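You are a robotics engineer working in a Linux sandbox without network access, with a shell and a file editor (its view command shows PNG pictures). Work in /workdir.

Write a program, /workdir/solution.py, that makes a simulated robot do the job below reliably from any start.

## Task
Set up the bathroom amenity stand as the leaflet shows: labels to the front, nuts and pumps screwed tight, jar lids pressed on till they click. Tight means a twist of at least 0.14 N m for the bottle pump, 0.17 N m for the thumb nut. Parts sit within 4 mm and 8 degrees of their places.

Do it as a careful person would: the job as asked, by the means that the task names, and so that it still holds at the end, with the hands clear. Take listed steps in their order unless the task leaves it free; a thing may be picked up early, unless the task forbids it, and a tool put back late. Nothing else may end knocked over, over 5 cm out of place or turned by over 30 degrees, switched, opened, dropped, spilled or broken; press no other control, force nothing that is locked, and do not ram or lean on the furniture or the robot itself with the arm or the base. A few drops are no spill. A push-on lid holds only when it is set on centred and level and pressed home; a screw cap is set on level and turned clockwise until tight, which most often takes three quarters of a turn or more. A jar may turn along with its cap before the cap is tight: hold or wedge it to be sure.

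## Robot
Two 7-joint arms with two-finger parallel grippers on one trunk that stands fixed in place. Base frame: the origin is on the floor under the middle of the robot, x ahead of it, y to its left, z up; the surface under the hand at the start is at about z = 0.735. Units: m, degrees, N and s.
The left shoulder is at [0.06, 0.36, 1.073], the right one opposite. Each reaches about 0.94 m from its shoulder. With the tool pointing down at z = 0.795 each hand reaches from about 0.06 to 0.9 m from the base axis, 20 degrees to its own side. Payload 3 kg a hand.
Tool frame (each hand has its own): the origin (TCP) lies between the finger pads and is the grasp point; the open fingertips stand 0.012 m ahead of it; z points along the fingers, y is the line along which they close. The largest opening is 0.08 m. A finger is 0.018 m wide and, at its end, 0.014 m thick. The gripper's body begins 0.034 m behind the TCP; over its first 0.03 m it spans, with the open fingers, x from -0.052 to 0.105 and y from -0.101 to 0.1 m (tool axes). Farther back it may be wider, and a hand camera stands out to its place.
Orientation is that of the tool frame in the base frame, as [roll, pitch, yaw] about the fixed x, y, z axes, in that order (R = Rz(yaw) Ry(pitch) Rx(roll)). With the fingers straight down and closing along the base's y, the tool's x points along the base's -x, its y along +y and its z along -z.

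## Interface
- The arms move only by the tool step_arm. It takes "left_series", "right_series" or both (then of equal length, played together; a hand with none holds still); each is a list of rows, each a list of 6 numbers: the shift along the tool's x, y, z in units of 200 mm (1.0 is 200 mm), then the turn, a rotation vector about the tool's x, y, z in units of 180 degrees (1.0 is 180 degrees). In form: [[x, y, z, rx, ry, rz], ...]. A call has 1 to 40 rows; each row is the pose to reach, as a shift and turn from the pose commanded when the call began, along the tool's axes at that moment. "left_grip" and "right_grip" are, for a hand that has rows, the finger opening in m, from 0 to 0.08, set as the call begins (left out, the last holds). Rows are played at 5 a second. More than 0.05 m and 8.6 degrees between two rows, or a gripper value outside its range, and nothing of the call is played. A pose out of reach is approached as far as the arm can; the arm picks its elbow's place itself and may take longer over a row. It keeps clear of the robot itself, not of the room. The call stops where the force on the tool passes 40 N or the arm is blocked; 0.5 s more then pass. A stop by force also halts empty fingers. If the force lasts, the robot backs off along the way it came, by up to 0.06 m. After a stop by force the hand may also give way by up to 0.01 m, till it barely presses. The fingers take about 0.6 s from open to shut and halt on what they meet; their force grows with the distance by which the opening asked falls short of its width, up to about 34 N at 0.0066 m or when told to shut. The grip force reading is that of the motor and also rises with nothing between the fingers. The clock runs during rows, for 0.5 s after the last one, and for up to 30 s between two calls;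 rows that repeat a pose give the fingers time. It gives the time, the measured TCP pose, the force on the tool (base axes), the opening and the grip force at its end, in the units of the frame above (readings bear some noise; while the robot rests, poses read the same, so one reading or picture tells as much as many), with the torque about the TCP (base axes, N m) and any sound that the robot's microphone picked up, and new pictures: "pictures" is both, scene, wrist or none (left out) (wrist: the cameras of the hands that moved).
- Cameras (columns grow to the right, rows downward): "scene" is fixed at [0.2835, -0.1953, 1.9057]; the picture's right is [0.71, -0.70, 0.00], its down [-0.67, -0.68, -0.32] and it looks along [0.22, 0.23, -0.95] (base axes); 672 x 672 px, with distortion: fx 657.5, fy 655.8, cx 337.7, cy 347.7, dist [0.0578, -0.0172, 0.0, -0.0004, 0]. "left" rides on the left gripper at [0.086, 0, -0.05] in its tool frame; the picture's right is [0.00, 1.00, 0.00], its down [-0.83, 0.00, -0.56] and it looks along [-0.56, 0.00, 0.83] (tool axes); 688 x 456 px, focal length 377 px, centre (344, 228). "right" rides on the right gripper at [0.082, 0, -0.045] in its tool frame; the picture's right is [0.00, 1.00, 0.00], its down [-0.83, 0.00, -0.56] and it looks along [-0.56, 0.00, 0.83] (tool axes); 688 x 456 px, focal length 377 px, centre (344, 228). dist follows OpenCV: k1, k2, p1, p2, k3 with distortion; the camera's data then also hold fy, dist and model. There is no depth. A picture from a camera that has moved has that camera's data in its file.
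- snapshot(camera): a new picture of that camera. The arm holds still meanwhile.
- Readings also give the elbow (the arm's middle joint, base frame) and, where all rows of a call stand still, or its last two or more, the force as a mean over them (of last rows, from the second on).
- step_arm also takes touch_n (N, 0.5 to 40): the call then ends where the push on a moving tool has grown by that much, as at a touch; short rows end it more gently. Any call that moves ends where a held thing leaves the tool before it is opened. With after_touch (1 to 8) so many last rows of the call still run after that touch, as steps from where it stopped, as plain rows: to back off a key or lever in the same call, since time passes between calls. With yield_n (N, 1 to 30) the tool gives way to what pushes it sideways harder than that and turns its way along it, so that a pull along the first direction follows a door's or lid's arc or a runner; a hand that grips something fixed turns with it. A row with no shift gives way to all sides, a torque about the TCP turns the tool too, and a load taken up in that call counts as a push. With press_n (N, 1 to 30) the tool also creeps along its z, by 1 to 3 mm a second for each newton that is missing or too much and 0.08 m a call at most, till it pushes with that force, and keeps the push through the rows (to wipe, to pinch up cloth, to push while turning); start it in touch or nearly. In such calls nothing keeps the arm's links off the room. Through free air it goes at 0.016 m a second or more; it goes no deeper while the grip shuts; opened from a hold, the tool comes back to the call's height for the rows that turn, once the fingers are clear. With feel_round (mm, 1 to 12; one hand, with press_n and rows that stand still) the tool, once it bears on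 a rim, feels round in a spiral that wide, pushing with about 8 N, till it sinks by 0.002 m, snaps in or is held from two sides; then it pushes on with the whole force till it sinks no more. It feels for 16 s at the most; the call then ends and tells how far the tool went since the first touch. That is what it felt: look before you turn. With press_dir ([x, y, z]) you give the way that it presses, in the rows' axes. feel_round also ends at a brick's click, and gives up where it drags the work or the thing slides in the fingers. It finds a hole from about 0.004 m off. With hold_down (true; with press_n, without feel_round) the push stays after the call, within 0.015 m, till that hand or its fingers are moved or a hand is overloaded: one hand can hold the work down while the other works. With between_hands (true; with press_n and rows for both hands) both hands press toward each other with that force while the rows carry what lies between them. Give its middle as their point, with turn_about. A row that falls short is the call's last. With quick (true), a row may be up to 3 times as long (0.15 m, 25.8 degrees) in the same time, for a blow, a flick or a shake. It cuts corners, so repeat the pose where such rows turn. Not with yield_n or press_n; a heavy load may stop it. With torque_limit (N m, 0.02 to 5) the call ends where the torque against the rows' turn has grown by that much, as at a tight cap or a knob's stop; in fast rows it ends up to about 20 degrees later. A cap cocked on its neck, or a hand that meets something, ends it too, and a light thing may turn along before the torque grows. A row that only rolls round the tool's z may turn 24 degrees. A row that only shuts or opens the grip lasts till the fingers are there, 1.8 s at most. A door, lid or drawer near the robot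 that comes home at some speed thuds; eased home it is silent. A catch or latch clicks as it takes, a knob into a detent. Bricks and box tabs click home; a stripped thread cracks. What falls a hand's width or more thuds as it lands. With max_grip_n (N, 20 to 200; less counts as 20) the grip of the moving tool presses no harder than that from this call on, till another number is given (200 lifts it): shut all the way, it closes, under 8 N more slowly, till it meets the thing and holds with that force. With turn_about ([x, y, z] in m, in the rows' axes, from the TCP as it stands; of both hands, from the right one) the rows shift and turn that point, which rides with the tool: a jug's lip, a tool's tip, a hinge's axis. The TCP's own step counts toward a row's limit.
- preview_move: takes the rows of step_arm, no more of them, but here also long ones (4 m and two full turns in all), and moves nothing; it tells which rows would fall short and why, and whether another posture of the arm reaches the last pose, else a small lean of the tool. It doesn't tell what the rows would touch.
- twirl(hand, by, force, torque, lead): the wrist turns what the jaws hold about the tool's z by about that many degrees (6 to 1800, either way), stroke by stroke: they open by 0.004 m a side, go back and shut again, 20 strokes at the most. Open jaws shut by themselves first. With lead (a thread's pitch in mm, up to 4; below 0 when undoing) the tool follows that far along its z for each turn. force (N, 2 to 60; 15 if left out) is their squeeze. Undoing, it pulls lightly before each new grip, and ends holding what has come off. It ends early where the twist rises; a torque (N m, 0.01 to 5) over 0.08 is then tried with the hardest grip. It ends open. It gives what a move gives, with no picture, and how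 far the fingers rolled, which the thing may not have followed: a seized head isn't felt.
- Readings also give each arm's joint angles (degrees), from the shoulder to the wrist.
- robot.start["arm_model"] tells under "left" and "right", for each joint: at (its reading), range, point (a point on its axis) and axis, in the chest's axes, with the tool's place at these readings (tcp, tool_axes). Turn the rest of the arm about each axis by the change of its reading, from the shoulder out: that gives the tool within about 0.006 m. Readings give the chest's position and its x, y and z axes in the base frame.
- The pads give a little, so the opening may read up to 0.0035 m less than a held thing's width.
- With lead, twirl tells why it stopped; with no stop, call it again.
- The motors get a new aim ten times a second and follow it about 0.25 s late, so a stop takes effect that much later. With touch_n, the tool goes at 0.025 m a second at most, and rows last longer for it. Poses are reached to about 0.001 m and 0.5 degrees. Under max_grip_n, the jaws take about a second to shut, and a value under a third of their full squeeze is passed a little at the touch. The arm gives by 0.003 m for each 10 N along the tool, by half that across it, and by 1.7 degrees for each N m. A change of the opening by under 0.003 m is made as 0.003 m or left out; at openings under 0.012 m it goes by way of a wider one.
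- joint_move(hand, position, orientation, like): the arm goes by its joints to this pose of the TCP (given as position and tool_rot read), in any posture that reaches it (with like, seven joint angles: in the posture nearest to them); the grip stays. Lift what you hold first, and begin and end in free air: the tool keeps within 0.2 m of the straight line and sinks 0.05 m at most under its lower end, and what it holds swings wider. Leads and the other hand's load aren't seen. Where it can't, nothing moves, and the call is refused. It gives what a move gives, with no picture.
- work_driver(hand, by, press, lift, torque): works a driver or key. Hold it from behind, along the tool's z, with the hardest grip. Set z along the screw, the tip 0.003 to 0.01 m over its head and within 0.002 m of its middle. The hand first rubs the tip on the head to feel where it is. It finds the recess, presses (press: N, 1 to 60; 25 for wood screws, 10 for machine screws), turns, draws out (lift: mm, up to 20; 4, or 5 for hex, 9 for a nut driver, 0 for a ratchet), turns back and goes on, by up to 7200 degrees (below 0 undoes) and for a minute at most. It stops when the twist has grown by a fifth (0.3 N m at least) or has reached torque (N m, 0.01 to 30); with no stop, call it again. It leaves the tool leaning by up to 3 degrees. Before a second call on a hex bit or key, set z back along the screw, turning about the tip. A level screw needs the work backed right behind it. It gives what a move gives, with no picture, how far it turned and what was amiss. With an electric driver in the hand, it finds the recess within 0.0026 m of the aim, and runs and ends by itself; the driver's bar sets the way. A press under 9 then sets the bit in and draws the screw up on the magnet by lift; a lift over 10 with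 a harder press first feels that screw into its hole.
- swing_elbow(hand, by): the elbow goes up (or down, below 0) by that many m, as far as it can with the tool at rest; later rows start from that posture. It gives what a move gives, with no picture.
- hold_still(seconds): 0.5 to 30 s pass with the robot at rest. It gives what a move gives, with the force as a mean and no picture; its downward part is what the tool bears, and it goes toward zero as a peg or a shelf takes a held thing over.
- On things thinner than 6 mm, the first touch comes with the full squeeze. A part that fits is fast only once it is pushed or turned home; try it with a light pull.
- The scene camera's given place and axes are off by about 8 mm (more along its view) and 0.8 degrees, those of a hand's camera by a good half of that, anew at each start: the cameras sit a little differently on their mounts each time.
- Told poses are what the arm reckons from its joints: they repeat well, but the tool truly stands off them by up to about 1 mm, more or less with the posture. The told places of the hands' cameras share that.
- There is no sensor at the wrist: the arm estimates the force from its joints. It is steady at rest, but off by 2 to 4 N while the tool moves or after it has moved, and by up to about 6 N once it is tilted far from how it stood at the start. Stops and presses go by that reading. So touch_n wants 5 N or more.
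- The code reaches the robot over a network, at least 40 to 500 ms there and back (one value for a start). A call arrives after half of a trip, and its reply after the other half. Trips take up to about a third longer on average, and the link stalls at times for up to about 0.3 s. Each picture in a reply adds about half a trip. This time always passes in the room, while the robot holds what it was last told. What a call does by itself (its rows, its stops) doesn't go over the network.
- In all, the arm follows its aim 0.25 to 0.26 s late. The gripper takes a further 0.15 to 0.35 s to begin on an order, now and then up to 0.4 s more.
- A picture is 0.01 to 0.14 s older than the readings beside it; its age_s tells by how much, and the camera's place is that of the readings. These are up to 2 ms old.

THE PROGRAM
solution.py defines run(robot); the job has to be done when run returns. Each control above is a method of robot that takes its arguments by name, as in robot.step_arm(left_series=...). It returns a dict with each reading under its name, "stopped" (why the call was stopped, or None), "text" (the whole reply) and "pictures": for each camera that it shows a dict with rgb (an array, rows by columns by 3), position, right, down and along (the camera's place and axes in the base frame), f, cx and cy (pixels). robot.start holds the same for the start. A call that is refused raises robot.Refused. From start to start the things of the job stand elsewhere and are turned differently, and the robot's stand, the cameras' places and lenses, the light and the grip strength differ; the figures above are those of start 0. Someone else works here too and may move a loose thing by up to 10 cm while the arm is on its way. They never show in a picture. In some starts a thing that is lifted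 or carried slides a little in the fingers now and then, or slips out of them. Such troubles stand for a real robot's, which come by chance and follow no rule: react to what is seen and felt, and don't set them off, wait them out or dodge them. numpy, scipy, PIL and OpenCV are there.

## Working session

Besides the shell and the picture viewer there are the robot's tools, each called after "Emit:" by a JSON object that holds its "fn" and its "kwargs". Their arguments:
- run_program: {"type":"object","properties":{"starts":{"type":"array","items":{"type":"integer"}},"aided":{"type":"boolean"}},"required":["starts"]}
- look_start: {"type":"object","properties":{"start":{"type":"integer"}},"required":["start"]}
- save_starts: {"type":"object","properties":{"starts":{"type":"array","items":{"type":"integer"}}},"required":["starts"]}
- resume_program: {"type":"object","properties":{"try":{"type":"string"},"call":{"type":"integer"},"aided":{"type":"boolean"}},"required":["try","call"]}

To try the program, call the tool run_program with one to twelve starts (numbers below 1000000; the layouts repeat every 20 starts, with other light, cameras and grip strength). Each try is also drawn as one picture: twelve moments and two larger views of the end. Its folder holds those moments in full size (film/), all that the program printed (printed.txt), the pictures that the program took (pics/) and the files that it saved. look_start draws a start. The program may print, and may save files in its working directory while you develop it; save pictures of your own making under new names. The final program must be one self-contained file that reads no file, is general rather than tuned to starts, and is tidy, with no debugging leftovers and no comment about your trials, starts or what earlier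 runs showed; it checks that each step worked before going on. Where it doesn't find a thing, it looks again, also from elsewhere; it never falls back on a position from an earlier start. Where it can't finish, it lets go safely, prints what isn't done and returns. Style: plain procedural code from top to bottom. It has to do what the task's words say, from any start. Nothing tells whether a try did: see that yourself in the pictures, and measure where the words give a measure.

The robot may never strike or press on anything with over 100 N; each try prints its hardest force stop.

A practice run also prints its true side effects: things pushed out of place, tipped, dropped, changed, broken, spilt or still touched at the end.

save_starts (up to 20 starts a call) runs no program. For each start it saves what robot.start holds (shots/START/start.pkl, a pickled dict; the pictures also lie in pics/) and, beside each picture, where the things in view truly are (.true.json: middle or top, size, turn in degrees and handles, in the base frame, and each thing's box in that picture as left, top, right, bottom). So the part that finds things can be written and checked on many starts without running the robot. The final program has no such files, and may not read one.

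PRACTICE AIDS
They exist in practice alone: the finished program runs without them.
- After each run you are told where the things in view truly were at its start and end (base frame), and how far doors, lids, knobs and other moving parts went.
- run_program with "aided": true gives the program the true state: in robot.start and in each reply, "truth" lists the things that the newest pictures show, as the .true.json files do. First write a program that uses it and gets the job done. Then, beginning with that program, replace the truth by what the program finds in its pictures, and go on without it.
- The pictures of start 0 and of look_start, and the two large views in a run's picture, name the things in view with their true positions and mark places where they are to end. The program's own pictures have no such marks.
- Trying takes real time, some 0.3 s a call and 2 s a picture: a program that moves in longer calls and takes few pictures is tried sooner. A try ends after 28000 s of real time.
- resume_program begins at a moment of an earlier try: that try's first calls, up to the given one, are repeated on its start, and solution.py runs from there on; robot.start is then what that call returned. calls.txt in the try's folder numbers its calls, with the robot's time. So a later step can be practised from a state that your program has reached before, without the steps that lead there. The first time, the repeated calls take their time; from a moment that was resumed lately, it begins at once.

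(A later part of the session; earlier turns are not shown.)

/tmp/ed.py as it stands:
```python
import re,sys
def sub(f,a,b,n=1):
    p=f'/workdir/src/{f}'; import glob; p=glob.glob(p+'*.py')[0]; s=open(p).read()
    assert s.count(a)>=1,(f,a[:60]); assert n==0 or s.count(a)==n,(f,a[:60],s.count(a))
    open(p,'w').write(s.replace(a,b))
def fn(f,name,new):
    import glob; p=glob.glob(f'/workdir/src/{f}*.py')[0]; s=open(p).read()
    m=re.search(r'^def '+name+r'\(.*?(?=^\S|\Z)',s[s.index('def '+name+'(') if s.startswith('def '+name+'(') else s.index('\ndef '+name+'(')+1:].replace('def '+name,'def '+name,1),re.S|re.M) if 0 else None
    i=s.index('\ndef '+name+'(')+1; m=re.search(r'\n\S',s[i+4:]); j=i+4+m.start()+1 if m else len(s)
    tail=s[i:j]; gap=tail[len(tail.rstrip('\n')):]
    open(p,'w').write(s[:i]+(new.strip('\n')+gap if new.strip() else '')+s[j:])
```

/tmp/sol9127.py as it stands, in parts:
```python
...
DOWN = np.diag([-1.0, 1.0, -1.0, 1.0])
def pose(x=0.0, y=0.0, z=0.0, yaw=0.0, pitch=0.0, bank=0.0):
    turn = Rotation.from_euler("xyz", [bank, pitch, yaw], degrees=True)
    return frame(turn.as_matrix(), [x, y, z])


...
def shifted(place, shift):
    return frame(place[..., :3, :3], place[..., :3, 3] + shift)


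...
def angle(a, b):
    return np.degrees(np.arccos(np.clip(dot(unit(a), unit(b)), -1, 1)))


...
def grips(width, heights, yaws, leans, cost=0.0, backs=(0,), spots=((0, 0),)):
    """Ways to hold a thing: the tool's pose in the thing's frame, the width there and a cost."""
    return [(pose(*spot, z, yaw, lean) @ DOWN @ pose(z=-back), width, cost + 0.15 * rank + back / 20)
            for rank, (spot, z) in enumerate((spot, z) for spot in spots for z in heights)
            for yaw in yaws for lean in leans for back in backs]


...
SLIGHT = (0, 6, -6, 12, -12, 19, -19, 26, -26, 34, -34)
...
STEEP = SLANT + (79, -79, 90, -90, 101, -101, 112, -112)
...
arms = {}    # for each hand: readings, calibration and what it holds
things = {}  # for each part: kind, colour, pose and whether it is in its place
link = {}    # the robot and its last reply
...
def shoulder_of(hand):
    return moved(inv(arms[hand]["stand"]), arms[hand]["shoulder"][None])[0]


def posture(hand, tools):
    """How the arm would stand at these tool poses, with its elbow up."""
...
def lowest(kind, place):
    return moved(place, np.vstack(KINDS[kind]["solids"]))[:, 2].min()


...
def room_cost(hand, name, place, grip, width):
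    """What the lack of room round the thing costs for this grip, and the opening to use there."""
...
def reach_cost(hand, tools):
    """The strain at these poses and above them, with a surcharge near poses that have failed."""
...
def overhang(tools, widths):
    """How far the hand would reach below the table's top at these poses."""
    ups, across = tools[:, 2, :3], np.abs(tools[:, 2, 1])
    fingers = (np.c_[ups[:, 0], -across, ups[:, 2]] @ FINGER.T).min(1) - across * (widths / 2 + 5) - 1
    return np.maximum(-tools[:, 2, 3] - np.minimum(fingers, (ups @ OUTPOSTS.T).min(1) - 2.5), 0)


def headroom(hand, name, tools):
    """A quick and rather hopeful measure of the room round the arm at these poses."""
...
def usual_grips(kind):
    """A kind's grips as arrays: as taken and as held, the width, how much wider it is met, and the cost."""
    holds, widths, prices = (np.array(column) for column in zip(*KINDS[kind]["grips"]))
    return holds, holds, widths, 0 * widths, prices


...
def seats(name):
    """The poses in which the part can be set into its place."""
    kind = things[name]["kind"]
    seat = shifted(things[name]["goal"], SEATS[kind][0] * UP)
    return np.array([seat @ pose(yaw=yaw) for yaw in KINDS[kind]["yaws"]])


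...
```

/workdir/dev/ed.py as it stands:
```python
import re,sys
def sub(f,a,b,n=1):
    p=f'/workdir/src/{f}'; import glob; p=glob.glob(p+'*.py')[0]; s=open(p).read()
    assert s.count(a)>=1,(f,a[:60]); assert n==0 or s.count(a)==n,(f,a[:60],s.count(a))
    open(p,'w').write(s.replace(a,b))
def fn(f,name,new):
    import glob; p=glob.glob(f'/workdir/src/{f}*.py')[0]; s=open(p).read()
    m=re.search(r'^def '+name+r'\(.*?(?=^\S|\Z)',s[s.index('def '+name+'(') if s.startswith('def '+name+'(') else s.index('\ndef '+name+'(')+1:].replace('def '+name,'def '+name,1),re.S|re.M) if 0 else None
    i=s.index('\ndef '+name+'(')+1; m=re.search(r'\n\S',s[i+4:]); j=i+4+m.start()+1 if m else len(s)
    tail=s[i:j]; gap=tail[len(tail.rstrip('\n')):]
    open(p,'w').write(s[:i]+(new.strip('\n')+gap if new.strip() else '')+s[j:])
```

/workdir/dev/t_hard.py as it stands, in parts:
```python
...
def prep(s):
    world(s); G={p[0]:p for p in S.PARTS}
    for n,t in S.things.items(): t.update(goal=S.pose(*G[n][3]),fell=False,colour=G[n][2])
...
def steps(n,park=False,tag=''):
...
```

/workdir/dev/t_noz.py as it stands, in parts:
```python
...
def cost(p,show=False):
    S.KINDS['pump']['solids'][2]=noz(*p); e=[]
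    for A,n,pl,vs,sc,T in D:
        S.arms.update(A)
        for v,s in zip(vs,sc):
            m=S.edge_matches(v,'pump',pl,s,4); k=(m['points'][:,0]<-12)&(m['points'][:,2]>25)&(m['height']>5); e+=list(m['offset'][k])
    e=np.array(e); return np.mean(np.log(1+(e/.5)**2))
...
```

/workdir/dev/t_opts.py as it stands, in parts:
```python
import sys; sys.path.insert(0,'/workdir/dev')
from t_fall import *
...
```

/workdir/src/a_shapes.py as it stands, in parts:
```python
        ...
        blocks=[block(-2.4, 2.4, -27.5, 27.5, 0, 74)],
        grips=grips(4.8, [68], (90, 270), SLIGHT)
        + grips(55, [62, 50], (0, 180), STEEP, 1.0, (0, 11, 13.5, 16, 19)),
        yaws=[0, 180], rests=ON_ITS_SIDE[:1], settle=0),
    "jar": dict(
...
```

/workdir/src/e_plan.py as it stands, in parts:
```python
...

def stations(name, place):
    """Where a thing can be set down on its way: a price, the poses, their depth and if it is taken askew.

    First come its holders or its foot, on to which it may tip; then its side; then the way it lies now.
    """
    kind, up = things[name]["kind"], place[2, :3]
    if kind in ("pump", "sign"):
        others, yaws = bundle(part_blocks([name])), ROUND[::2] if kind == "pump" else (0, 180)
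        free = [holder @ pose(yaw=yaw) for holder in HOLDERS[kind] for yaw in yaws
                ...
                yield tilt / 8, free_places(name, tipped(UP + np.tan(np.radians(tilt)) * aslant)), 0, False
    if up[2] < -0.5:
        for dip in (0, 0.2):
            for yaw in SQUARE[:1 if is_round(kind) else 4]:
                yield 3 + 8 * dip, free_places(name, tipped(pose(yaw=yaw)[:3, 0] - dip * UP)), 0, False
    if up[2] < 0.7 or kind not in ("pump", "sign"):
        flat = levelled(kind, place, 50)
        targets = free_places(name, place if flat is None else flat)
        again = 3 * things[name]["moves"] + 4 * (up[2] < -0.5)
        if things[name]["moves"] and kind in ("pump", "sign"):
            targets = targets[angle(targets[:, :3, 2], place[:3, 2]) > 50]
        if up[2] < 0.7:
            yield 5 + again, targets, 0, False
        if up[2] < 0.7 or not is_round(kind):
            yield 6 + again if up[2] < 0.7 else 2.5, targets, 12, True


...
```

```bash
cd /workdir; cat src/d_vision.py
```

```text
# ---------------------------------------------------------------- finding the parts

# Colours as strokes in the plane of log(red / green) and log(green / blue): the two ends and the
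# width of each, then the mean and spread of the log of its brightness.
COLOURS = [
    ("white", (0.0, 0.07), (0.08, 0.19), 0.04, 4.85, 0.35),
    ("black", (-0.02, 0.0), (0.12, 0.25), 0.07, 3.05, 0.35),
    ("orange", (0.56, 0.75), (0.72, 1.25), 0.08, 3.9, 0.5),
    ("orange", (0.47, 1.0), (0.5, 1.25), 0.06, 4.6, 0.22),
    ("green", (-0.2, 0.55), (-0.8, 0.48), 0.09, 3.8, 0.5),
    ("purple", (0.33, -0.15), (0.34, -0.6), 0.08, 4.0, 0.5),
    ("blue", (-0.15, -0.16), (-0.36, -0.28), 0.06, 4.2, 0.4),
    ("pink", (0.47, 0.03), (0.53, 0.22), 0.07, 4.3, 0.4),
    ("teal", (-0.3, 0.13), (-1.05, 0.02), 0.08, 3.8, 0.45),
    ("brass", (0.25, 1.1), (0.45, 1.6), 0.12, 4.0, 0.55),
    ("tan", (0.31, 0.6), (0.45, 0.8), 0.06, 4.5, 0.45),
    ("yellow", (0.09, 0.65), (0.18, 0.97), 0.05, 4.55, 0.45),
    ("wood", (0.13, 0.33), (0.26, 0.52), 0.04, 4.6, 0.5),
    ("table", (-0.1, -0.01), (-0.19, -0.08), 0.035, 4.6, 0.45),
    ("slate", (-0.07, 0.0), (-0.01, 0.05), 0.035, 4.2, 0.45),
]
SHAPE_DATA = {}


def shape_data(kind):
    """Points on a kind's skin with their normals, areas and paint, and its middle and size."""
    if kind not in SHAPE_DATA:
        solids, random = KINDS[kind]["solids"], np.random.default_rng(0)
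        hulls = [ConvexHull(solid) for solid in solids]
        faces = np.vstack([solid[hull.simplices] for solid, hull in zip(solids, hulls)])
        normals = np.vstack([hull.equations[:, :3] for hull in hulls])
        areas = np.cumsum(norm(np.cross(faces[:, 1] - faces[:, 0], faces[:, 2] - faces[:, 0])))
        chosen = np.searchsorted(areas, (np.arange(220) + 0.5) / 220 * areas[-1])
        points = (random.dirichlet([1, 1, 1], 220)[..., None] * faces[chosen]).sum(1)
        normals = normals[chosen]
        label = (points >= LABEL[0] - 0.1).all(1) & (points <= LABEL[2] + 0.1).all(1) & (kind == "bottle")
        white = label | (points[:, 2] < -0.5) | ((normals[:, 2] > 0.9) & (kind == "jar")
                                                 & (norm(points[:, :2]) < 18.5))
        middle = points[points[:, 2] > -0.5].mean(0) * UP
        SHAPE_DATA[kind] = dict(points=points, normals=normals, white=white, middle=middle,
                                size=norm(points[points[:, 2] > -0.5] - middle).max())
    return SHAPE_DATA[kind]


def middle_of(kind, place):
    return moved(place, shape_data(kind)["middle"][None])[..., 0, :]


def colour_map(view, colour):
    """How likely each point of the half-size picture is to have this colour."""
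    if "colours" not in view:
        small = cv2.resize(view["rgb"], None, fx=0.5, fy=0.5, interpolation=cv2.INTER_AREA)
        level = np.log(small * arms[view["hand"]]["gain"] + 6)
        tint, light, odds = level[..., :2] - level[..., 1:], level.mean(2), {}
        for name, one, two, width, mean, spread in COLOURS:
            way = np.subtract(two, one)
            off = tint - one - np.clip((tint - one) @ way / (way @ way), 0, 1)[..., None] * way
            square = dot(off, off) / width ** 2 + ((light - mean) / spread) ** 2
            extent = width * (norm(way) + 2.5 * width) * spread
            odds[name] = odds.get(name, 0) + (1 + square / 6) ** -4.5 / extent
        total = sum(odds.values()) + 0.05
        odds["metal"] = (odds["white"] + odds["slate"] + odds["black"]) * np.clip(light - 3.7, 0.5, 1)
        view["colours"] = {name: (255 * odd / total).astype(np.uint8) for name, odd in odds.items()}
    return view["colours"][colour] * np.float32(1 / 255)


def outline(view, kind, place, screen):
    """Points of the thing that should lie on edges in the view, with the edges' normals there."""
    camera = camera_pose(view)
    seen_from, eye = inv(camera) @ place, camera[:3, 3]
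    if middle_of(kind, seen_from)[2] < 30:
        return np.zeros((0, 3)), np.zeros((0, 2)), 1
    loops = []
    for solid in KINDS[kind]["solids"]:
        spots = pixels(view, moved(seen_from, solid)).astype(np.float32)
        loops.append(solid[cv2.convexHull(spots, returnPoints=False)[:, 0]])
    covers = [pixels(view, moved(seen_from, loop)) for loop in loops]
    loops += [line for line, facing in KINDS[kind]["lines"]
              if unit(inv(seen_from)[:3, 3] - line.mean(0)) @ facing > 0.25]
    points, normals = [], []
    for index, loop in enumerate(loops):
        loop = np.vstack([loop, loop[:1]])
        spots = pixels(view, moved(seen_from, loop))
        length = np.r_[0, np.cumsum(norm(np.diff(spots, axis=0)) + 1e-6)]
        marks = np.arange(0.5, length[-1], max(3, length[-1] / 150))
        side = np.searchsorted(length, marks) - 1
        part = ((marks - length[side]) / np.diff(length)[side])[:, None]
        found = loop[side] + part * (loop[side + 1] - loop[side])
        bare = np.ones(len(found), bool)
        for number, cover in enumerate(covers):
            if number != index < len(covers):
                inward = unit(np.roll(cover, -1, 0) - cover)[:, ::-1] * [-1, 1]
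                bare &= dot(pixels(view, moved(seen_from, found))[:, None] - cover, inward).min(1) < -1
        points.append(found[bare])
        normals.append((unit(spots[side + 1] - spots[side])[:, ::-1] * [1, -1])[bare])
    points, normals = np.vstack(points), np.vstack(normals)
    shown = in_picture(view, pixels(view, moved(seen_from, points)))
    shown &= ~hidden(moved(place, points), eye, screen)
    return points[shown], normals[shown], max(len(points), 1)


def edge_matches(view, kind, place, screen, reach):
    """For each point of the outline: how far the picture's nearest edge lies off, and how strong it is."""
    points, normals, count = outline(view, kind, place, screen)
    if len(points) < 8:
        return None
    local = moved(inv(camera_pose(view)) @ place, points)
    offsets, colours = profiles(view["rgb"], pixels(view, local), normals, reach)
    change = slopes(12 * np.sqrt(colours * arms[view["hand"]]["gain"] + 2))
    offset, height = peaks(offsets, norm(change) * np.exp(-0.5 * (offsets / (1.2 * reach)) ** 2))
    return dict(points=points, local=local, normals=normals, offset=offset, height=height,
                hits=np.clip(height / 3 - 0.6, 0, 1) * (np.abs(offset) < 1.3), share=len(points) / count)


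def fit_pose(name, place, views, reaches, sigma=(20, 20, 20, 20, 20, 20), anchor=None):
    """Moves the thing's outline on to the edges in the views.

    sigma tells how far it is likely to move along and about the axes of anchor.
    """
    kind, change = things[name]["kind"], np.zeros(6)
    anchor = pose(*middle_of(kind, place)) if anchor is None else anchor
    offset, stiffness = inv(anchor) @ place, 1 / np.square(sigma, dtype=float)
    blocks = [screens(view, name) for view in views]
    for reach in reaches:
        rows, gaps_px, weights = [], [], []
        for view, screen in zip(views, blocks):
            match = edge_matches(view, kind, place, screen, reach)
            if match is None:
                continue
            local, normals = match["local"], match["normals"]
            pull = view["focal"] / local[:, 2:] * np.c_[normals, -dot(normals, local[:, :2]) / local[:, 2]]
            pull = pull @ (inv(anchor) @ camera_pose(view))[:3, :3].T
            arm = moved(inv(anchor) @ place, match["points"]) - change[:3]
            rows.append(np.c_[pull, np.radians(np.cross(arm, pull))])
            gaps_px.append(match["offset"])
            weights.append(np.clip(match["height"] / 4 - 0.5, 0, 1) * min(1, 60 / len(local)))
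        if not rows:
            break
        rows, gaps_px, weights, step = np.vstack(rows), np.hstack(gaps_px), np.hstack(weights), np.zeros(6)
        for scale in (reach, reach / 2, reach / 3, reach / 4):
            weight = weights / (1 + ((gaps_px - rows @ step) / scale) ** 2) / (0.5 + 0.25 * reach) ** 2
            step = np.linalg.solve(rows.T * weight @ rows + np.diag(stiffness),
                                   rows.T @ (weight * gaps_px) - stiffness * change)
        change = change + step
        place = anchor @ nudge(change) @ offset
    return place


def agreement(name, place, view):
    """How well the view bears out this pose, from 0 to 1, and what share of the thing it shows."""
    kind, screen = things[name]["kind"], screens(view, name)
    match = edge_matches(view, kind, place, screen, 3)
    if match is None:
        return 0.0, 0.0
    data, camera = shape_data(kind), camera_pose(view)
    skin = moved(place, data["points"])
    spots = pixels(view, moved(inv(camera), skin))
    weight = np.maximum(dot(data["normals"] @ place[:3, :3].T, unit(camera[:3, 3] - skin)), 0) ** 2
    weight *= in_picture(view, spots) & ~hidden(skin, camera[:3, 3], screen)
    own = sample(colour_map(view, things[name]["colour"]), spots / 2)
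    paint = weight @ np.where(data["white"], 1 - own, own) / (weight.sum() + 1e-6)
    return match["hits"].mean() * min(1.0, 0.25 + paint), match["share"]


def support(name, place, views):
    """The agreement of several views, each counted by the share of the thing that it shows."""
    marks = np.array([agreement(name, place, view) for view in views])
    return marks[:, 0] @ marks[:, 1] / max(marks[:, 1].sum(), 0.6)


def is_round(kind):
    return len(KINDS[kind]["yaws"]) > 2


def tipped(up):
    """The least turn that makes this direction point up."""
    axis = np.cross(up, UP) + [0, 1e-6, 0]
    return nudge(np.r_[0, 0, 0, angle(up, UP) * axis / norm(axis)])


def levelled(kind, place, limit):
    """The pose tipped to the nearest way in which the thing rests, if that is within the limit."""
    place = unspun(kind, place)
    top = max((place[:3, :3] @ way[2, :3] for way in [np.eye(4)] + KINDS[kind]["rests"]), key=lambda up: up[2])
    middle = pose(*middle_of(kind, place))
    return middle @ tipped(top) @ inv(middle) @ place if angle(top, UP) < limit else None


def unspun(kind, place):
    """The pose of a round thing, turned about its own axis till its y axis is level."""
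    if not is_round(kind) or abs(place[2, 2]) > 0.999:
        return place
    return place @ pose(yaw=np.degrees(np.arctan2(-place[2, 1], -place[2, 0])))


def lowest(kind, place):
    return moved(place, np.vstack(KINDS[kind]["solids"]))[:, 2].min()


def height_over_ground(name, place):
    """How far the thing's underside is above the seat, top or holder that would bear it."""
    kind, way = things[name]["kind"], (place - things[name]["goal"])[:3, 3]
    if kind not in CAPS and norm(way[:2]) < 5 and place[2, 2] > 0.9:
        return way[2]
    points = np.vstack(KINDS[kind]["solids"])
    points = moved(place, points[points[:, 2] > -0.5])
    level = points[:, 2].min()
    sole = points[points[:, 2] < level + 0.5]
    sole = (sole + np.linspace(0, 1, 15)[:, None, None] * (sole.mean(0) - sole)).reshape(-1, 3)
    tops = [middle[2, 3] + half[2] for middle, half, corner in TOPS + FIXTURES[4:]
            if distances(bundle([(middle, half * [1, 1, 99], corner)]), sole).min() < -2]
    return level - max([top for top in tops if top < level + 12], default=0)


def refine(name, place, views, reaches=(8, 6, 4, 3, 2)):
    """Fits the pose both freely and as resting flat; gives the better mark and its pose."""
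    kind = things[name]["kind"]
    free = fit_pose(name, place, views, reaches)
    choices = [(0.0, free)]
    for start, again in ((place, reaches), (free, (4, 3, 2))):
        flat = levelled(kind, start, 14)
        if flat is not None:
            drop = height_over_ground(name, flat)
            grounded = drop < 7
            flat = fit_pose(name, shifted(flat, -UP * drop * grounded), views, again,
                            (20, 20, 0.2 if grounded else 3, 0.05, 0.05, 20))
            choices.append((0.06 if grounded else 0.03, flat))
    marks = [support(name, choice, views) + bonus + 0.06 * round(choice[2, 2]) - misfit(name, choice)
             for bonus, choice in choices]
    return max(marks), unspun(kind, choices[np.argmax(marks)][1])


def colour_seeds(name, views, near, count):
    """Points, as low and high corner give the region, at which the views show the thing's colour."""
    kind, (low, high), others = things[name]["kind"], near, part_blocks([name])
    size = min(shape_data(kind)["size"], 40)
    plan = patch(np.arange(max(low[0], -374), high[0], 7), np.arange(low[1], high[1], 7), 0)
    plan, grid = plan[distances(bundle(WALLS), plan + 30 * UP).min(0) > -15], []
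    for z in range(8, 140, 10):
        rise = np.min([distances(bundle([piece]), plan + z * UP)[0] for piece in TOPS + FIXTURES + others], 0)
        grid.append(plan[(rise > -8) & (rise < shape_data(kind)["middle"][2] + 15)] + z * UP)
    grid = np.vstack(grid)
    votes, voters = np.zeros(len(grid)), np.zeros(len(grid))
    for view in views:
        local = moved(inv(camera_pose(view)), grid)
        spots, chart = pixels(view, local), colour_map(view, things[name]["colour"])
        shown = in_picture(view, spots) & (norm(local) < 560) & (local[:, 2] > 60)
        if not shown.any():
            continue
        radius = 0.5 * size * view["focal"] / np.median(local[shown, 2])
        blob = cv2.GaussianBlur(chart, (0, 0), 0.45 * radius) - cv2.GaussianBlur(chart, (0, 0), 1.3 * radius)
        screen = above_tops(screens(view, name))
        for part in np.array_split(np.flatnonzero(shown), shown.sum() // 1500 + 1):
            bare = ~hidden(grid[part], camera_pose(view)[:3, 3], screen)
            votes[part] += bare * sample(blob, spots[part] / 2)
            voters[part] += bare
    votes /= voters + 0.7
    seeds = []
    for index in np.argsort(-votes)[:3000]:
        if len(seeds) == count or votes[index] < 0.04:
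            break
        if all(norm(grid[index] - seed) > 0.9 * size for seed in seeds) and \
                (not others or distances(bundle(others), grid[index][None]).min() > 0):
            seeds.append(grid[index])
    return seeds


def colour_poses(name, seed, views):
    """Poses round the seed in which the thing best covers its colour in the views, best first."""
    kind, colour, random = things[name]["kind"], things[name]["colour"], np.random.default_rng(1)
    data, cutouts = shape_data(kind), []
    skin, normals = data["points"].astype(np.float32), data["normals"].astype(np.float32)
    for view in views:
        camera = camera_pose(view)
        local = moved(inv(camera), seed[None])[0]
        half = (data["size"] + 25) * view["focal"] * norm(local) / local[2] ** 2
        corner, pitch = pixels(view, local) - half, half / 24
        spots = corner + pitch * np.mgrid[:49, :49][::-1].transpose(1, 2, 0).reshape(-1, 2)
        rays = unit(np.c_[(spots - view["centre"]) / view["focal"], np.ones(len(spots))])
        fronts = moved(camera, rays * (norm(local) - min(data["size"], 30)))
        shown = in_picture(view, spots) & ~hidden(fronts, camera[:3, 3], above_tops(screens(view, name)))
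        own, white = (sample(colour_map(view, paint), spots / 2) for paint in (colour, "white"))
        cutout = np.c_[own - 0.3, 0.7 * white - 0.7 * own] * shown[:, None]
        cutouts.append((view, inv(camera), corner, pitch, cutout.reshape(49, 49, 2).astype(np.float32)))

    def cover(places):
        total = np.zeros(len(places))
        for view, inverse, corner, pitch, cutout in cutouts:
            seen_from = (inverse @ places).astype(np.float32)
            points = moved(seen_from, skin)
            facing = -dot(normals @ seen_from[:, :3, :3].transpose(0, 2, 1), unit(points))
            values = sample(cutout, (pixels(view, points) - corner) / pitch)
            total += dot(np.maximum(facing, 0), np.where(data["white"], values[..., 1], values[..., 0]))
        sunk = -moved(places, data["points"])[..., 2].min(1)
        return total / len(cutouts) / 55 - np.maximum(sunk - 1, 0) / 40

    standing = [pose(yaw=yaw) for yaw in range(0, max(360 // len(KINDS[kind]["yaws"]), 60), 30)]
    lying = [pose(yaw=yaw) @ way for way in KINDS[kind]["rests"] if way[2, 2] > -0.5 for yaw in ROUND[::2]]
    places = pose(*seed) @ np.array(standing + lying) @ pose(*-data["middle"])
    for shift, yaw, tilt, keep in ((8, 10, 3, 24), (5, 9, 7, 12), (3, 6, 6, 8), (2, 4, 4, 6), (1.3, 3, 3, 6)):
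        steps = random.normal(size=(len(places), 600 // len(places), 6))
        steps *= [shift, shift, shift, tilt, tilt, yaw]
        steps[..., :2] *= max(1, data["size"] / 45)
        steps[:, 0] = 0
        middles = frame(np.tile(np.eye(3), (len(places), 1, 1)), middle_of(kind, places))[:, None]
        changes = nudge(steps.reshape(-1, 6)).reshape(*steps.shape[:2], 4, 4)
        trials = middles @ changes @ inv(middles) @ places[:, None]
        marks = cover(trials.reshape(-1, 4, 4)).reshape(steps.shape[:2])
        order = np.argsort(-marks.max(1))[:keep]
        places = trials[order, marks.argmax(1)[order]]
    return places


def best_views(views, point, name, count=4):
    """The views that show this point best."""
    def merit(view):
        camera = camera_pose(view)
        local = moved(inv(camera), point[None])
        probes = point + np.mgrid[-1:2, -1:2, 0:2].reshape(3, -1).T * [18, 18, 12]
        shown = in_picture(view, pixels(view, moved(inv(camera), probes)))
        shown &= ~hidden(probes, camera[:3, 3], screens(view, name))
        return shown.mean() * 300 / (norm(local[0]) + 100)

    ranked = sorted(((merit(view), index) for index, view in enumerate(views)), reverse=True)
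    return [views[index] for mark, index in ranked[:count] if mark > 0.2]


def search(name, views, near, hints=()):
    """The pose that the views bear out best, among the hints and in the region, and its mark."""
    best, fell = (0.0, None), things[name]["fell"]
    for hint in hints:
        chosen = best_views(views, middle_of(things[name]["kind"], hint), name)
        if chosen:
            best = max(best, refine(name, hint, chosen), key=lambda found: found[0])
    for seed in colour_seeds(name, views, near, 8 if fell else 5) if best[0] < (0.9 if fell else 0.6) else []:
        chosen = best_views(views, seed, name)
        for place in colour_poses(name, seed, chosen) if chosen else []:
            best = max(best, refine(name, place, chosen), key=lambda found: found[0])
        if best[0] > (0.8 if fell else 0.75):
            break
    return best


def misfit(name, place):
    """A deduction for a pose in which the thing floats or sits inside something else."""
    data, others = shape_data(things[name]["kind"]), part_blocks([name, things[name]["base"]])
    skin = moved(place, data["points"])
    core = moved(place, (data["points"] + data["middle"]) / 2)
    sunk = -distances(bundle(TOPS[:2] + WALLS[:3]), skin).min()
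    shared = (distances(bundle(others), core).min(0) < 0).mean() if others else 0
    afloat = distances(bundle(TOPS + FIXTURES + part_blocks([name])), skin).min()
    return np.clip((sunk - 4) / 30, 0, 0.5) + np.clip((afloat - 5) / 30, 0, 0.5) + shared


def face_label(name, place, views):
    """Turns a bottle's pose so that its label is where the views have it; tells if they leave no doubt."""
    grid, odds = patch(-22, range(-14, 15, 7), range(27, 60, 8)), np.zeros(4)
    for view in views:
        camera, screen = camera_pose(view), screens(view, name)
        for side in range(4):
            turned = place @ pose(yaw=90 * side)
            points = moved(turned, grid)
            spots = pixels(view, moved(inv(camera), points))
            shown = in_picture(view, spots) & ~hidden(points, camera[:3, 3], screen)
            facing = -turned[:3, 0] @ unit(camera[:3, 3] - points.mean(0))
            if facing > 0.15 and shown.sum() > 5:
                own, white = (np.mean(sample(colour_map(view, colour), spots[shown] / 2))
                              for colour in (things[name]["colour"], "white"))
                odds[side] += min(1, 3 * facing) * np.sqrt(shown.mean()) * (0.2 + white - 1.5 * own)
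    first, second = np.argsort(-odds)[:2]
    log("label", name, odds)  # DEV
    return place @ pose(yaw=90 * first), odds[first] - odds[second] > 0.35


def ends_shown(name, place, view):
    """How clearly the view shows the thing's neck, hole or lettering where this pose has it."""
    kind, camera, total = things[name]["kind"], camera_pose(view), 0.0

    def visible(points):
        spots = pixels(view, moved(inv(camera), points))
        return spots, in_picture(view, spots) & ~hidden(points, camera[:3, 3], screens(view, name))

    if kind == "bottle":
        spots, shown = visible(moved(place, patch((-4, 4), (-4, 4), (88, 93, 98))))
        return 0.5 * np.mean(shown * (sample(colour_map(view, things[name]["colour"]), spots / 2) - 0.3))
    for light, dark, facing in PRINTS.get(kind, []):
        points = moved(place, np.vstack([light, dark]))
        spots, shown = visible(points)
        reds = sample(view["rgb"], spots)[:, 0] + 6
        contrast = np.clip(np.log(reds[:len(light)].mean() / reds[len(light):].mean()), 0, 0.8) - 0.35
        square = (place[:3, :3] @ facing) @ unit(camera[:3, 3] - points.mean(0))
        total += np.clip(3 * square - 0.6, 0, 1) * (shown.mean() > 0.9) * contrast
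    return total


def right_way_up(name, place, views):
    """The pose, or that with top and foot swapped, as the views have it; tells if they leave no doubt."""
    kind = things[name]["kind"]
    twin = place @ pose(z=KINDS[kind]["solids"][0][:, 2].max(), bank=180)
    choices = [refine(name, start, views) for start in (place, twin)]
    odds = [mark + sum(ends_shown(name, choice, view) for view in views) for mark, choice in choices]
    log("way up", name, [round(mark, 2) for mark, _ in choices], np.array(odds))  # DEV
    return choices[np.argmax(odds)][1], abs(odds[0] - odds[1]) > 0.2


def nozzle_shown(name, place, view):
    """How many more points of a pump's nozzle lie on edges in the view than off them."""
    match = edge_matches(view, "pump", place, screens(view, name), 3)
    return (2 * match["hits"] - 1)[norm(match["points"][:, :2]) > 15.5].sum() if match else 0


def turned_right(name, place, views):
    """Settles the turns and shifts that hardly change a thing's outline; tells if the views leave no doubt."""
    kind = things[name]["kind"]
    if kind == "pump":
        choices = [place @ pose(yaw=yaw) for yaw in range(0, 360, 3)]
        marks = [sum(nozzle_shown(name, choice, view) for view in views) for choice in choices]
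        log("nozzle", max(marks))  # DEV
        return refine(name, choices[np.argmax(marks)], views, (3, 2))[1], max(marks) > 8
    if kind == "bar":
        best = max((place @ pose(y=y) for y in (0, -65, 65)), key=lambda choice: support(name, choice, views))
        return refine(name, best, views)[1], True
    place, sure = face_label(name, place, views) if kind == "bottle" else (place, True)
    if kind != "soap" and (things[name]["fell"] or place[2, 2] < 0.7):
        place, plain = right_way_up(name, place, views)
        sure = sure and plain
    return place, sure
```

```bash
cd /workdir; sed -n '/^def look/,/^def stand_edges/p' src/c_camera.py; cat dev/t_hard.py | head -30
```

```text
def look(hand, target, distance, earlier=(), name=None, toward=np.zeros(3)):
    """Takes a picture of the target, or the named thing there, from another side than before.

    toward is a way in which the camera should face.
    """
    tools = np.vstack([viewpoints(target, distance), viewpoints(target, distance + 70)])
    eyes, here = moved(tools, LENS[None])[:, 0], tool_pose(hand)
    cost = 0.5 * strain(hand, tools) + np.repeat([0, 0.8], len(tools) // 2) \
        + np.abs(posture(hand, tools)["roll"] - roll_of(hand)) / 200 + norm(tools[:, :3, 3] - here[:3, 3]) / 500
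    cost -= 8 * unit(target - eyes) @ toward
    for view in earlier:
        apart = angle(eyes - target, camera_pose(view)[:3, 3] - target)
        cost += 4 * np.maximum(1 - apart / 55, 0) ** 2
    blocks, body = obstacles(hand, more=[block(-400, 500, -700, 700, -100, 115)]), hand_points(80)
    if name:
        screen = bundle(FIXTURES + WALLS[:1] + part_blocks([name]))
        probes = target + np.mgrid[-1:2, -1:2, 0:2].reshape(3, -1).T * [15, 15, 10]
        cost += [4 * hidden(probes, eye, screen).mean() for eye in eyes]
    for index in np.argsort(cost):
        if np.isfinite(cost[index]) and gaps(hand, tools[index], body, blocks).min() > 15 \
                and route(hand, tools[index], 80):
            travel(hand, tools[index], 80, picture=True)
            return take_view(hand)
    raise RuntimeError(f"the {hand} hand can't look there")


# ---------------------------------------------------------------- finding the stand


def spot_stand(view):
    """Rough pose of the stand in the base frame, from the pattern of its light pockets."""
    grey = np.log(cv2.GaussianBlur(view["rgb"].mean(2), (0, 0), 1.5) + 10)
    probes = np.array([[(x + i * (a + 5), y + j * (b + 5), SLAB)
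                        for i, j in ((0, 0), (1, 0), (-1, 0), (0, 1), (0, -1))]
                       for x, y, a, b, _ in POCKETS]).reshape(-1, 3)
    origins = np.mgrid[400:850:4.0, -350:350:4.0, 735:736].reshape(3, -1).T
    best = (-np.inf, None)
    for yaw in range(-20, 21, 2):
        spots = pixels(view, moved(inv(view["told"]), origins[:, None] + moved(pose(yaw=yaw), probes)))
        light = sample(grey, spots).reshape(len(origins), -1, 5)
        contrast = np.clip(light[..., :1] - light[..., 1:], -0.6, 0.6).mean((1, 2))
        contrast *= in_picture(view, spots).mean(1)
        if contrast.max() > best[0]:
            best = (contrast.max(), pose(*origins[contrast.argmax()], yaw))
    log("stand contrast", best[0], as_step(best[1]))  # DEV
    return best[1] if best[0] > 0.3 else None


def stand_edges(view, reach):
"""plans for the parts that are not upright, step by step"""
from t_niche import *
def prep(s):
    world(s); G={p[0]:p for p in S.PARTS}
    for n,t in S.things.items(): t.update(goal=S.pose(*G[n][3]),fell=False,colour=G[n][2])
def room(m,n,place):
    t=place@m['taken']; own=S.blocks_of(n,place); g=S.gaps(m['hand'],t,S.hand_points(m['wide']),S.obstacles(m['hand'],[n],own))
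    return f"room {g[3:-len(own)].min():.1f}/{g[:3].min():.1f}/{g[-len(own):].min():.1f} span {S.posture(m['hand'],t)['span']:.0f} lean {S.angle(t[:3,2],-S.UP):.0f}>{S.angle((m['target']@m['grip'])[:3,2],-S.UP):.0f}"
def steps(n,park=False,tag=''):
    t=S.things[n]
    for k in range(5):
        t0=time.time(); L=[]; S.log=lambda *a:L.append(a)
        try: m=S.plan_move(n,park)
        except RuntimeError as e: print(tag,n,'FAIL',e,f'{time.time()-t0:.0f}s',flush=True); return
        a=L[-1]
        if not m['final'] or m['cost']>3 or k: print(tag,n,m['hand'][0],a[3],f"{m['cost']:.1f} askew",a[8].round(),'tilt',S.angle(m['target'][:3,2],S.UP).round(),room(m,n,t['pose']),f'{time.time()-t0:.0f}s',flush=True)
        p=m['target']
        if not m['final'] and not m['depth']>12:
            q=S.levelled(t['kind'],p,30); p=p if q is None else q; p=S.shifted(p,-S.lowest(t['kind'],p)*S.UP)
        t['pose']=p; t['moves']+=1
        if m['final'] or park: return
if __name__=='__main__':
  for s in map(int,sys.argv[1:]):
    prep(s); steps('locking bar',True,s)
    for n,t in S.things.items():
        if t['kind'] in('bottle','mug','dish','soap'): steps(n,False,s)
        t['pose']=t['goal']
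```

```bash
cd /workdir; cp -r src src_015pre; cat > /tmp/e1.py <<'EOF'
import sys; sys.path.insert(0,'/workdir/dev')
from ed import *
sub('a','''        grips=grips(4.8, [68], (90, 270), SLIGHT)
        + grips(55, [62, 50], (0, 180), STEEP, 1.0, (0, 11, 13.5, 16, 19)),
''','''        grips=grips(4.8, [68], (90, 270), SLIGHT) + grips(55, [62, 50], (0, 180), STEEP, 1.0, (0, 11))
        + [(pose(yaw=yaw) @ pose(-1.6, 0, z, 0, lean) @ DOWN @ pose(-9, 0, -12.5, flip), 55, 1.0)
           for yaw in (0, 180) for z in (60, 67, 46) for lean in (22, 34, 45, 56, 68, 90) for flip in (0, 180)],
''')
sub('e','''def stations(name, place):''','''def handiest(name, places, ends):
    """The places from which a hand brings the thing most easily to one of the end poses, and that cost."""
    _, held, widths, _, prices = usual_grips(things[name]["kind"])
    costs = np.full(len(places), 99.0)
    for hand in arms:
        onward = np.array([reach_cost(hand, end @ held) for end in ends]) + prices
        onward[:, overhang(places[0] @ held, widths) > 0.5] = np.inf
        ending, able = np.nonzero(onward < 9)
        free = headroom(hand, name, ends[ending] @ held[able]) > 0
        for index, place in enumerate(places):
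            outset = reach_cost(hand, place @ held)
            costs[index] = (outset[able] + onward[ending, able])[free].min(initial=costs[index])
    return places[costs < costs.min() + 1], costs.min()


def stations(name, place):''')
sub('e','''        again = 3 * things[name]["moves"] + 4 * (up[2] < -0.5)
        if things[name]["moves"] and kind in ("pump", "sign"):
            targets = targets[angle(targets[:, :3, 2], place[:3, 2]) > 50]
''','''        again = 3 * things[name]["moves"] + 4 * (up[2] < -0.5)
        if kind in ("pump", "sign"):
            targets, onward = handiest(name, targets, np.array(free + list(seats(name))))
            again += np.clip(onward - 5, 0, 5)
''')
EOF
python3 /tmp/e1.py; cat > /tmp/t1.py <<'EOF'
import sys; sys.path.insert(0,'/workdir/dev')
from t_fall import *
def go(s,n,p):
    prep(s)
    for m,t in S.things.items():
        if m==n: break
        t['pose']=t['goal']
    t=S.things[n]; t['pose']=S.shifted(p,-S.lowest(t['kind'],p)*S.UP)
    print('world',s,S.arms['left']['stand'][:2,3].round()); steps(n)
for s in (7,8,16,2,19):
    go(s,'sign',S.pose(-170,-250,0,100,90))
EOF
cd dev; OMP_NUM_THREADS=1 python3 /tmp/t1.py
```

```text
world 7 [635.  81.]
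 sign l relay 9.3 askew [0. 0. 0.] tilt 90.0 room 29.8/0.1/8.3 span 541 lean 0>0 1s
 sign l relay 13.8 askew [-0.  0.  0.] tilt 90.0 room 38.0/0.1/8.3 span 473 lean 0>0 1s
 sign l relay 18.3 askew [-0.  0.  0.] tilt 90.0 room 38.0/0.1/8.3 span 473 lean 0>0 1s
 sign l relay 22.8 askew [-0.  0.  0.] tilt 90.0 room 38.0/0.1/8.3 span 473 lean 0>0 1s
 sign l relay 27.3 askew [-0.  0.  0.] tilt 90.0 room 38.0/0.1/8.3 span 473 lean 0>0 1s
world 8 [ 637. -120.]
 sign r relay 10.2 askew [-0.  0.  0.] tilt 90.0 room 25.8/0.1/8.3 span 333 lean 0>0 9s
 sign r relay 14.1 askew [-0.  0.  0.] tilt 90.0 room 30.5/0.1/8.3 span 434 lean 0>0 1s
 sign r relay 18.6 askew [-0.  0.  0.] tilt 90.0 room 30.5/0.1/8.3 span 434 lean 0>0 1s
 sign r relay 23.1 askew [-0.  0.  0.] tilt 90.0 room 30.5/0.1/8.3 span 434 lean 0>0 1s
 sign r relay 27.6 askew [-0.  0.  0.] tilt 90.0 room 30.5/0.1/8.3 span 434 lean 0>0 1s
world 16 [687. -20.]
 sign l final 8.1 askew [-0. -0.  0.] tilt 0.0 room 39.6/0.1/8.3 span 600 lean 22>68 0s
world 2 [685. -20.]
 sign l final 8.1 askew [-0. -0.  0.] tilt 0.0 room 29.1/0.1/8.3 span 600 lean 22>68 1s
world 19 [635. -20.]
 sign l final 8.3 askew [-0. -0.  0.] tilt 0.0 room 40.2/0.1/8.3 span 570 lean 22>68 1s
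```

```bash
cd /workdir; cat > /tmp/t2.py <<'EOF'
import sys; sys.path.insert(0,'/workdir/dev')
from t_fall import *
n='sign'
for s in (7,8,16):
    prep(s)
    for m,t in S.things.items():
        if m==n: break
        t['pose']=t['goal']
    print('world',s,{h:S.shoulder_of(h).round() for h in S.arms})
    for hand in S.arms:
      for z in (67,46):
       for flip in (0,180):
        out=[]
        for lean in (22,34,45,56,68):
            g=S.pose(yaw=180)@S.pose(-1.6,0,z,0,lean)@S.DOWN@S.pose(-9,0,-12.5,flip)
            e=S.seats(n)[0]; S.link['rooms']={}
            p=S.posture(hand,e@g)
            out.append(f"{lean}: {S.reach_cost(hand,(e@g)[None])[0]:.1f} r{S.room_cost(hand,n,e,g,55)[0]:.1f} (sp{p['span']:.0f} ro{p['roll']:.0f} tw{p['twist']:.0f})")
        print(hand[0],z,flip,' | '.join(out))
EOF
cd dev; OMP_NUM_THREADS=1 python3 /tmp/t2.py
```

```text
world 7 {'left': array([-576.,  280.,  336.]), 'right': array([-576., -439.,  338.])}
l 67 0 22: 1.0 r4.3 (sp599 ro-127 tw16) | 34: 1.7 r1.9 (sp585 ro-105 tw35) | 45: 2.4 r1.9 (sp582 ro-80 tw56) | 56: inf r1.9 (sp582 ro-59 tw71) | 68: inf r1.9 (sp580 ro-42 tw76)
l 67 180 22: 1.0 r4.3 (sp599 ro53 tw16) | 34: 1.7 r1.9 (sp585 ro75 tw35) | 45: 3.4 r1.9 (sp582 ro100 tw56) | 56: inf rinf (sp582 ro121 tw71) | 68: inf rinf (sp580 ro-222 tw76)
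l 46 0 22: 1.0 rinf (sp602 ro-126 tw17) | 34: 1.8 rinf (sp590 ro-104 tw37) | 45: 2.4 r2.2 (sp588 ro-78 tw58) | 56: inf r1.9 (sp588 ro-57 tw72) | 68: inf rinf (sp585 ro-41 tw78)
l 46 180 22: 1.0 rinf (sp602 ro54 tw17) | 34: 1.9 rinf (sp590 ro76 tw37) | 45: 3.5 rinf (sp588 ro102 tw58) | 56: inf rinf (sp588 ro123 tw72) | 68: inf rinf (sp585 ro-221 tw78)
r 67 0 22: 1.3 r4.3 (sp537 ro134 tw18) | 34: 2.2 r1.9 (sp527 ro103 tw46) | 45: inf r1.9 (sp529 ro67 tw78) | 56: inf r1.9 (sp533 ro45 tw93) | 68: inf r1.9 (sp525 ro30 tw97)
r 67 180 22: 1.3 r4.3 (sp537 ro-46 tw18) | 34: 2.3 r1.9 (sp527 ro-77 tw46) | 45: inf r1.9 (sp529 ro-113 tw78) | 56: inf rinf (sp533 ro-135 tw93) | 68: inf rinf (sp525 ro210 tw97)
r 46 0 22: 1.3 rinf (sp541 ro133 tw19) | 34: 2.2 rinf (sp533 ro99 tw50) | 45: inf r2.2 (sp536 ro64 tw81) | 56: inf r1.9 (sp539 ro43 tw95) | 68: inf rinf (sp531 ro28 tw99)
r 46 180 22: 1.3 rinf (sp541 ro-47 tw19) | 34: 2.5 rinf (sp533 ro-81 tw50) | 45: inf rinf (sp536 ro-116 tw81) | 56: inf rinf (sp539 ro223 tw95) | 68: inf rinf (sp531 ro208 tw99)
world 8 {'left': array([-576.,  481.,  339.]), 'right': array([-575., -243.,  342.])}
l 67 0 22: inf rinf (sp735 ro-125 tw7) | 34: inf rinf (sp717 ro-115 tw15) | 45: 3.0 rinf (sp707 ro-100 tw25) | 56: 3.6 rinf (sp703 ro-85 tw34) | 68: 4.5 rinf (sp702 ro-70 tw40)
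l 67 180 22: inf rinf (sp735 ro55 tw7) | 34: inf rinf (sp717 ro65 tw15) | 45: 3.3 rinf (sp707 ro80 tw25) | 56: 4.5 rinf (sp703 ro95 tw34) | 68: inf rinf (sp702 ro110 tw40)
l 46 0 22: inf rinf (sp737 ro-125 tw7) | 34: inf rinf (sp720 ro-116 tw14) | 45: 3.2 rinf (sp711 ro-100 tw25) | 56: 3.8 rinf (sp707 ro-84 tw34) | 68: 4.7 rinf (sp707 ro-70 tw40)
l 46 180 22: inf rinf (sp737 ro55 tw7) | 34: inf rinf (sp720 ro64 tw14) | 45: 3.4 rinf (sp711 ro80 tw25) | 56: 4.6 rinf (sp707 ro96 tw34) | 68: inf rinf (sp707 ro110 tw40)
r 67 0 22: inf r4.3 (sp469 ro158 tw12) | 34: inf r1.9 (sp448 ro41 tw127) | 45: inf r1.9 (sp477 ro15 tw151) | 56: inf r1.9 (sp492 ro19 tw144) | 68: inf r1.9 (sp467 ro10 tw145)
r 67 180 22: inf r4.3 (sp469 ro-22 tw12) | 34: inf r1.9 (sp448 ro221 tw127) | 45: inf r1.9 (sp477 ro195 tw151) | 56: inf rinf (sp492 ro199 tw144) | 68: inf rinf (sp467 ro190 tw145)
r 46 0 22: inf rinf (sp474 ro156 tw14) | 34: inf rinf (sp454 ro32 tw137) | 45: inf r2.2 (sp495 ro19 tw148) | 56: inf r1.9 (sp497 ro17 tw146) | 68: inf rinf (sp473 ro9 tw146)
r 46 180 22: inf rinf (sp474 ro-24 tw14) | 34: inf rinf (sp454 ro212 tw137) | 45: inf rinf (sp495 ro199 tw148) | 56: inf rinf (sp497 ro197 tw146) | 68: inf rinf (sp473 ro189 tw146)
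world 16 {'left': array([-626.,  380.,  339.]), 'right': array([-626., -340.,  340.])}
l 67 0 22: 1.4 r4.3 (sp700 ro-130 tw10) | 34: 1.7 r1.9 (sp681 ro-116 tw21) | 45: 2.4 r1.9 (sp673 ro-97 tw35) | 56: 3.1 r1.9 (sp670 ro-78 tw48) | 68: 4.0 r1.9 (sp669 ro-60 tw55)
l 67 180 22: 1.4 r4.3 (sp700 ro50 tw10) | 34: 1.7 r1.9 (sp681 ro64 tw21) | 45: 2.7 r1.9 (sp673 ro83 tw35) | 56: inf rinf (sp670 ro102 tw48) | 68: inf rinf (sp669 ro120 tw55)
l 46 0 22: 1.5 rinf (sp703 ro-130 tw10) | 34: 1.7 rinf (sp685 ro-115 tw22) | 45: 2.4 r2.2 (sp677 ro-96 tw36) | 56: 3.1 r1.9 (sp674 ro-77 tw49) | 68: 4.0 rinf (sp674 ro-59 tw56)
l 46 180 22: 1.5 rinf (sp703 ro50 tw10) | 34: 1.7 rinf (sp685 ro65 tw22) | 45: 2.7 rinf (sp677 ro84 tw36) | 56: inf rinf (sp674 ro103 tw49) | 68: inf rinf (sp674 ro121 tw56)
r 67 0 22: 1.4 r4.3 (sp543 ro149 tw13) | 34: inf r1.9 (sp527 ro112 tw48) | 45: inf r1.9 (sp526 ro48 tw109) | 56: inf r1.9 (sp549 ro38 tw113) | 68: inf r1.9 (sp535 ro23 tw118)
r 67 180 22: 1.4 r4.3 (sp543 ro-31 tw13) | 34: inf r1.9 (sp527 ro-68 tw48) | 45: inf r1.9 (sp526 ro-132 tw109) | 56: inf rinf (sp549 ro218 tw113) | 68: inf rinf (sp535 ro203 tw118)
r 46 0 22: 1.5 rinf (sp547 ro148 tw14) | 34: inf rinf (sp532 ro104 tw56) | 45: inf r2.2 (sp535 ro45 tw111) | 56: inf r1.9 (sp555 ro36 tw115) | 68: inf rinf (sp540 ro21 tw120)
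r 46 180 22: 1.5 rinf (sp547 ro-32 tw14) | 34: inf rinf (sp532 ro-76 tw56) | 45: inf rinf (sp535 ro-135 tw111) | 56: inf rinf (sp555 ro216 tw115) | 68: inf rinf (sp540 ro201 tw120)
```

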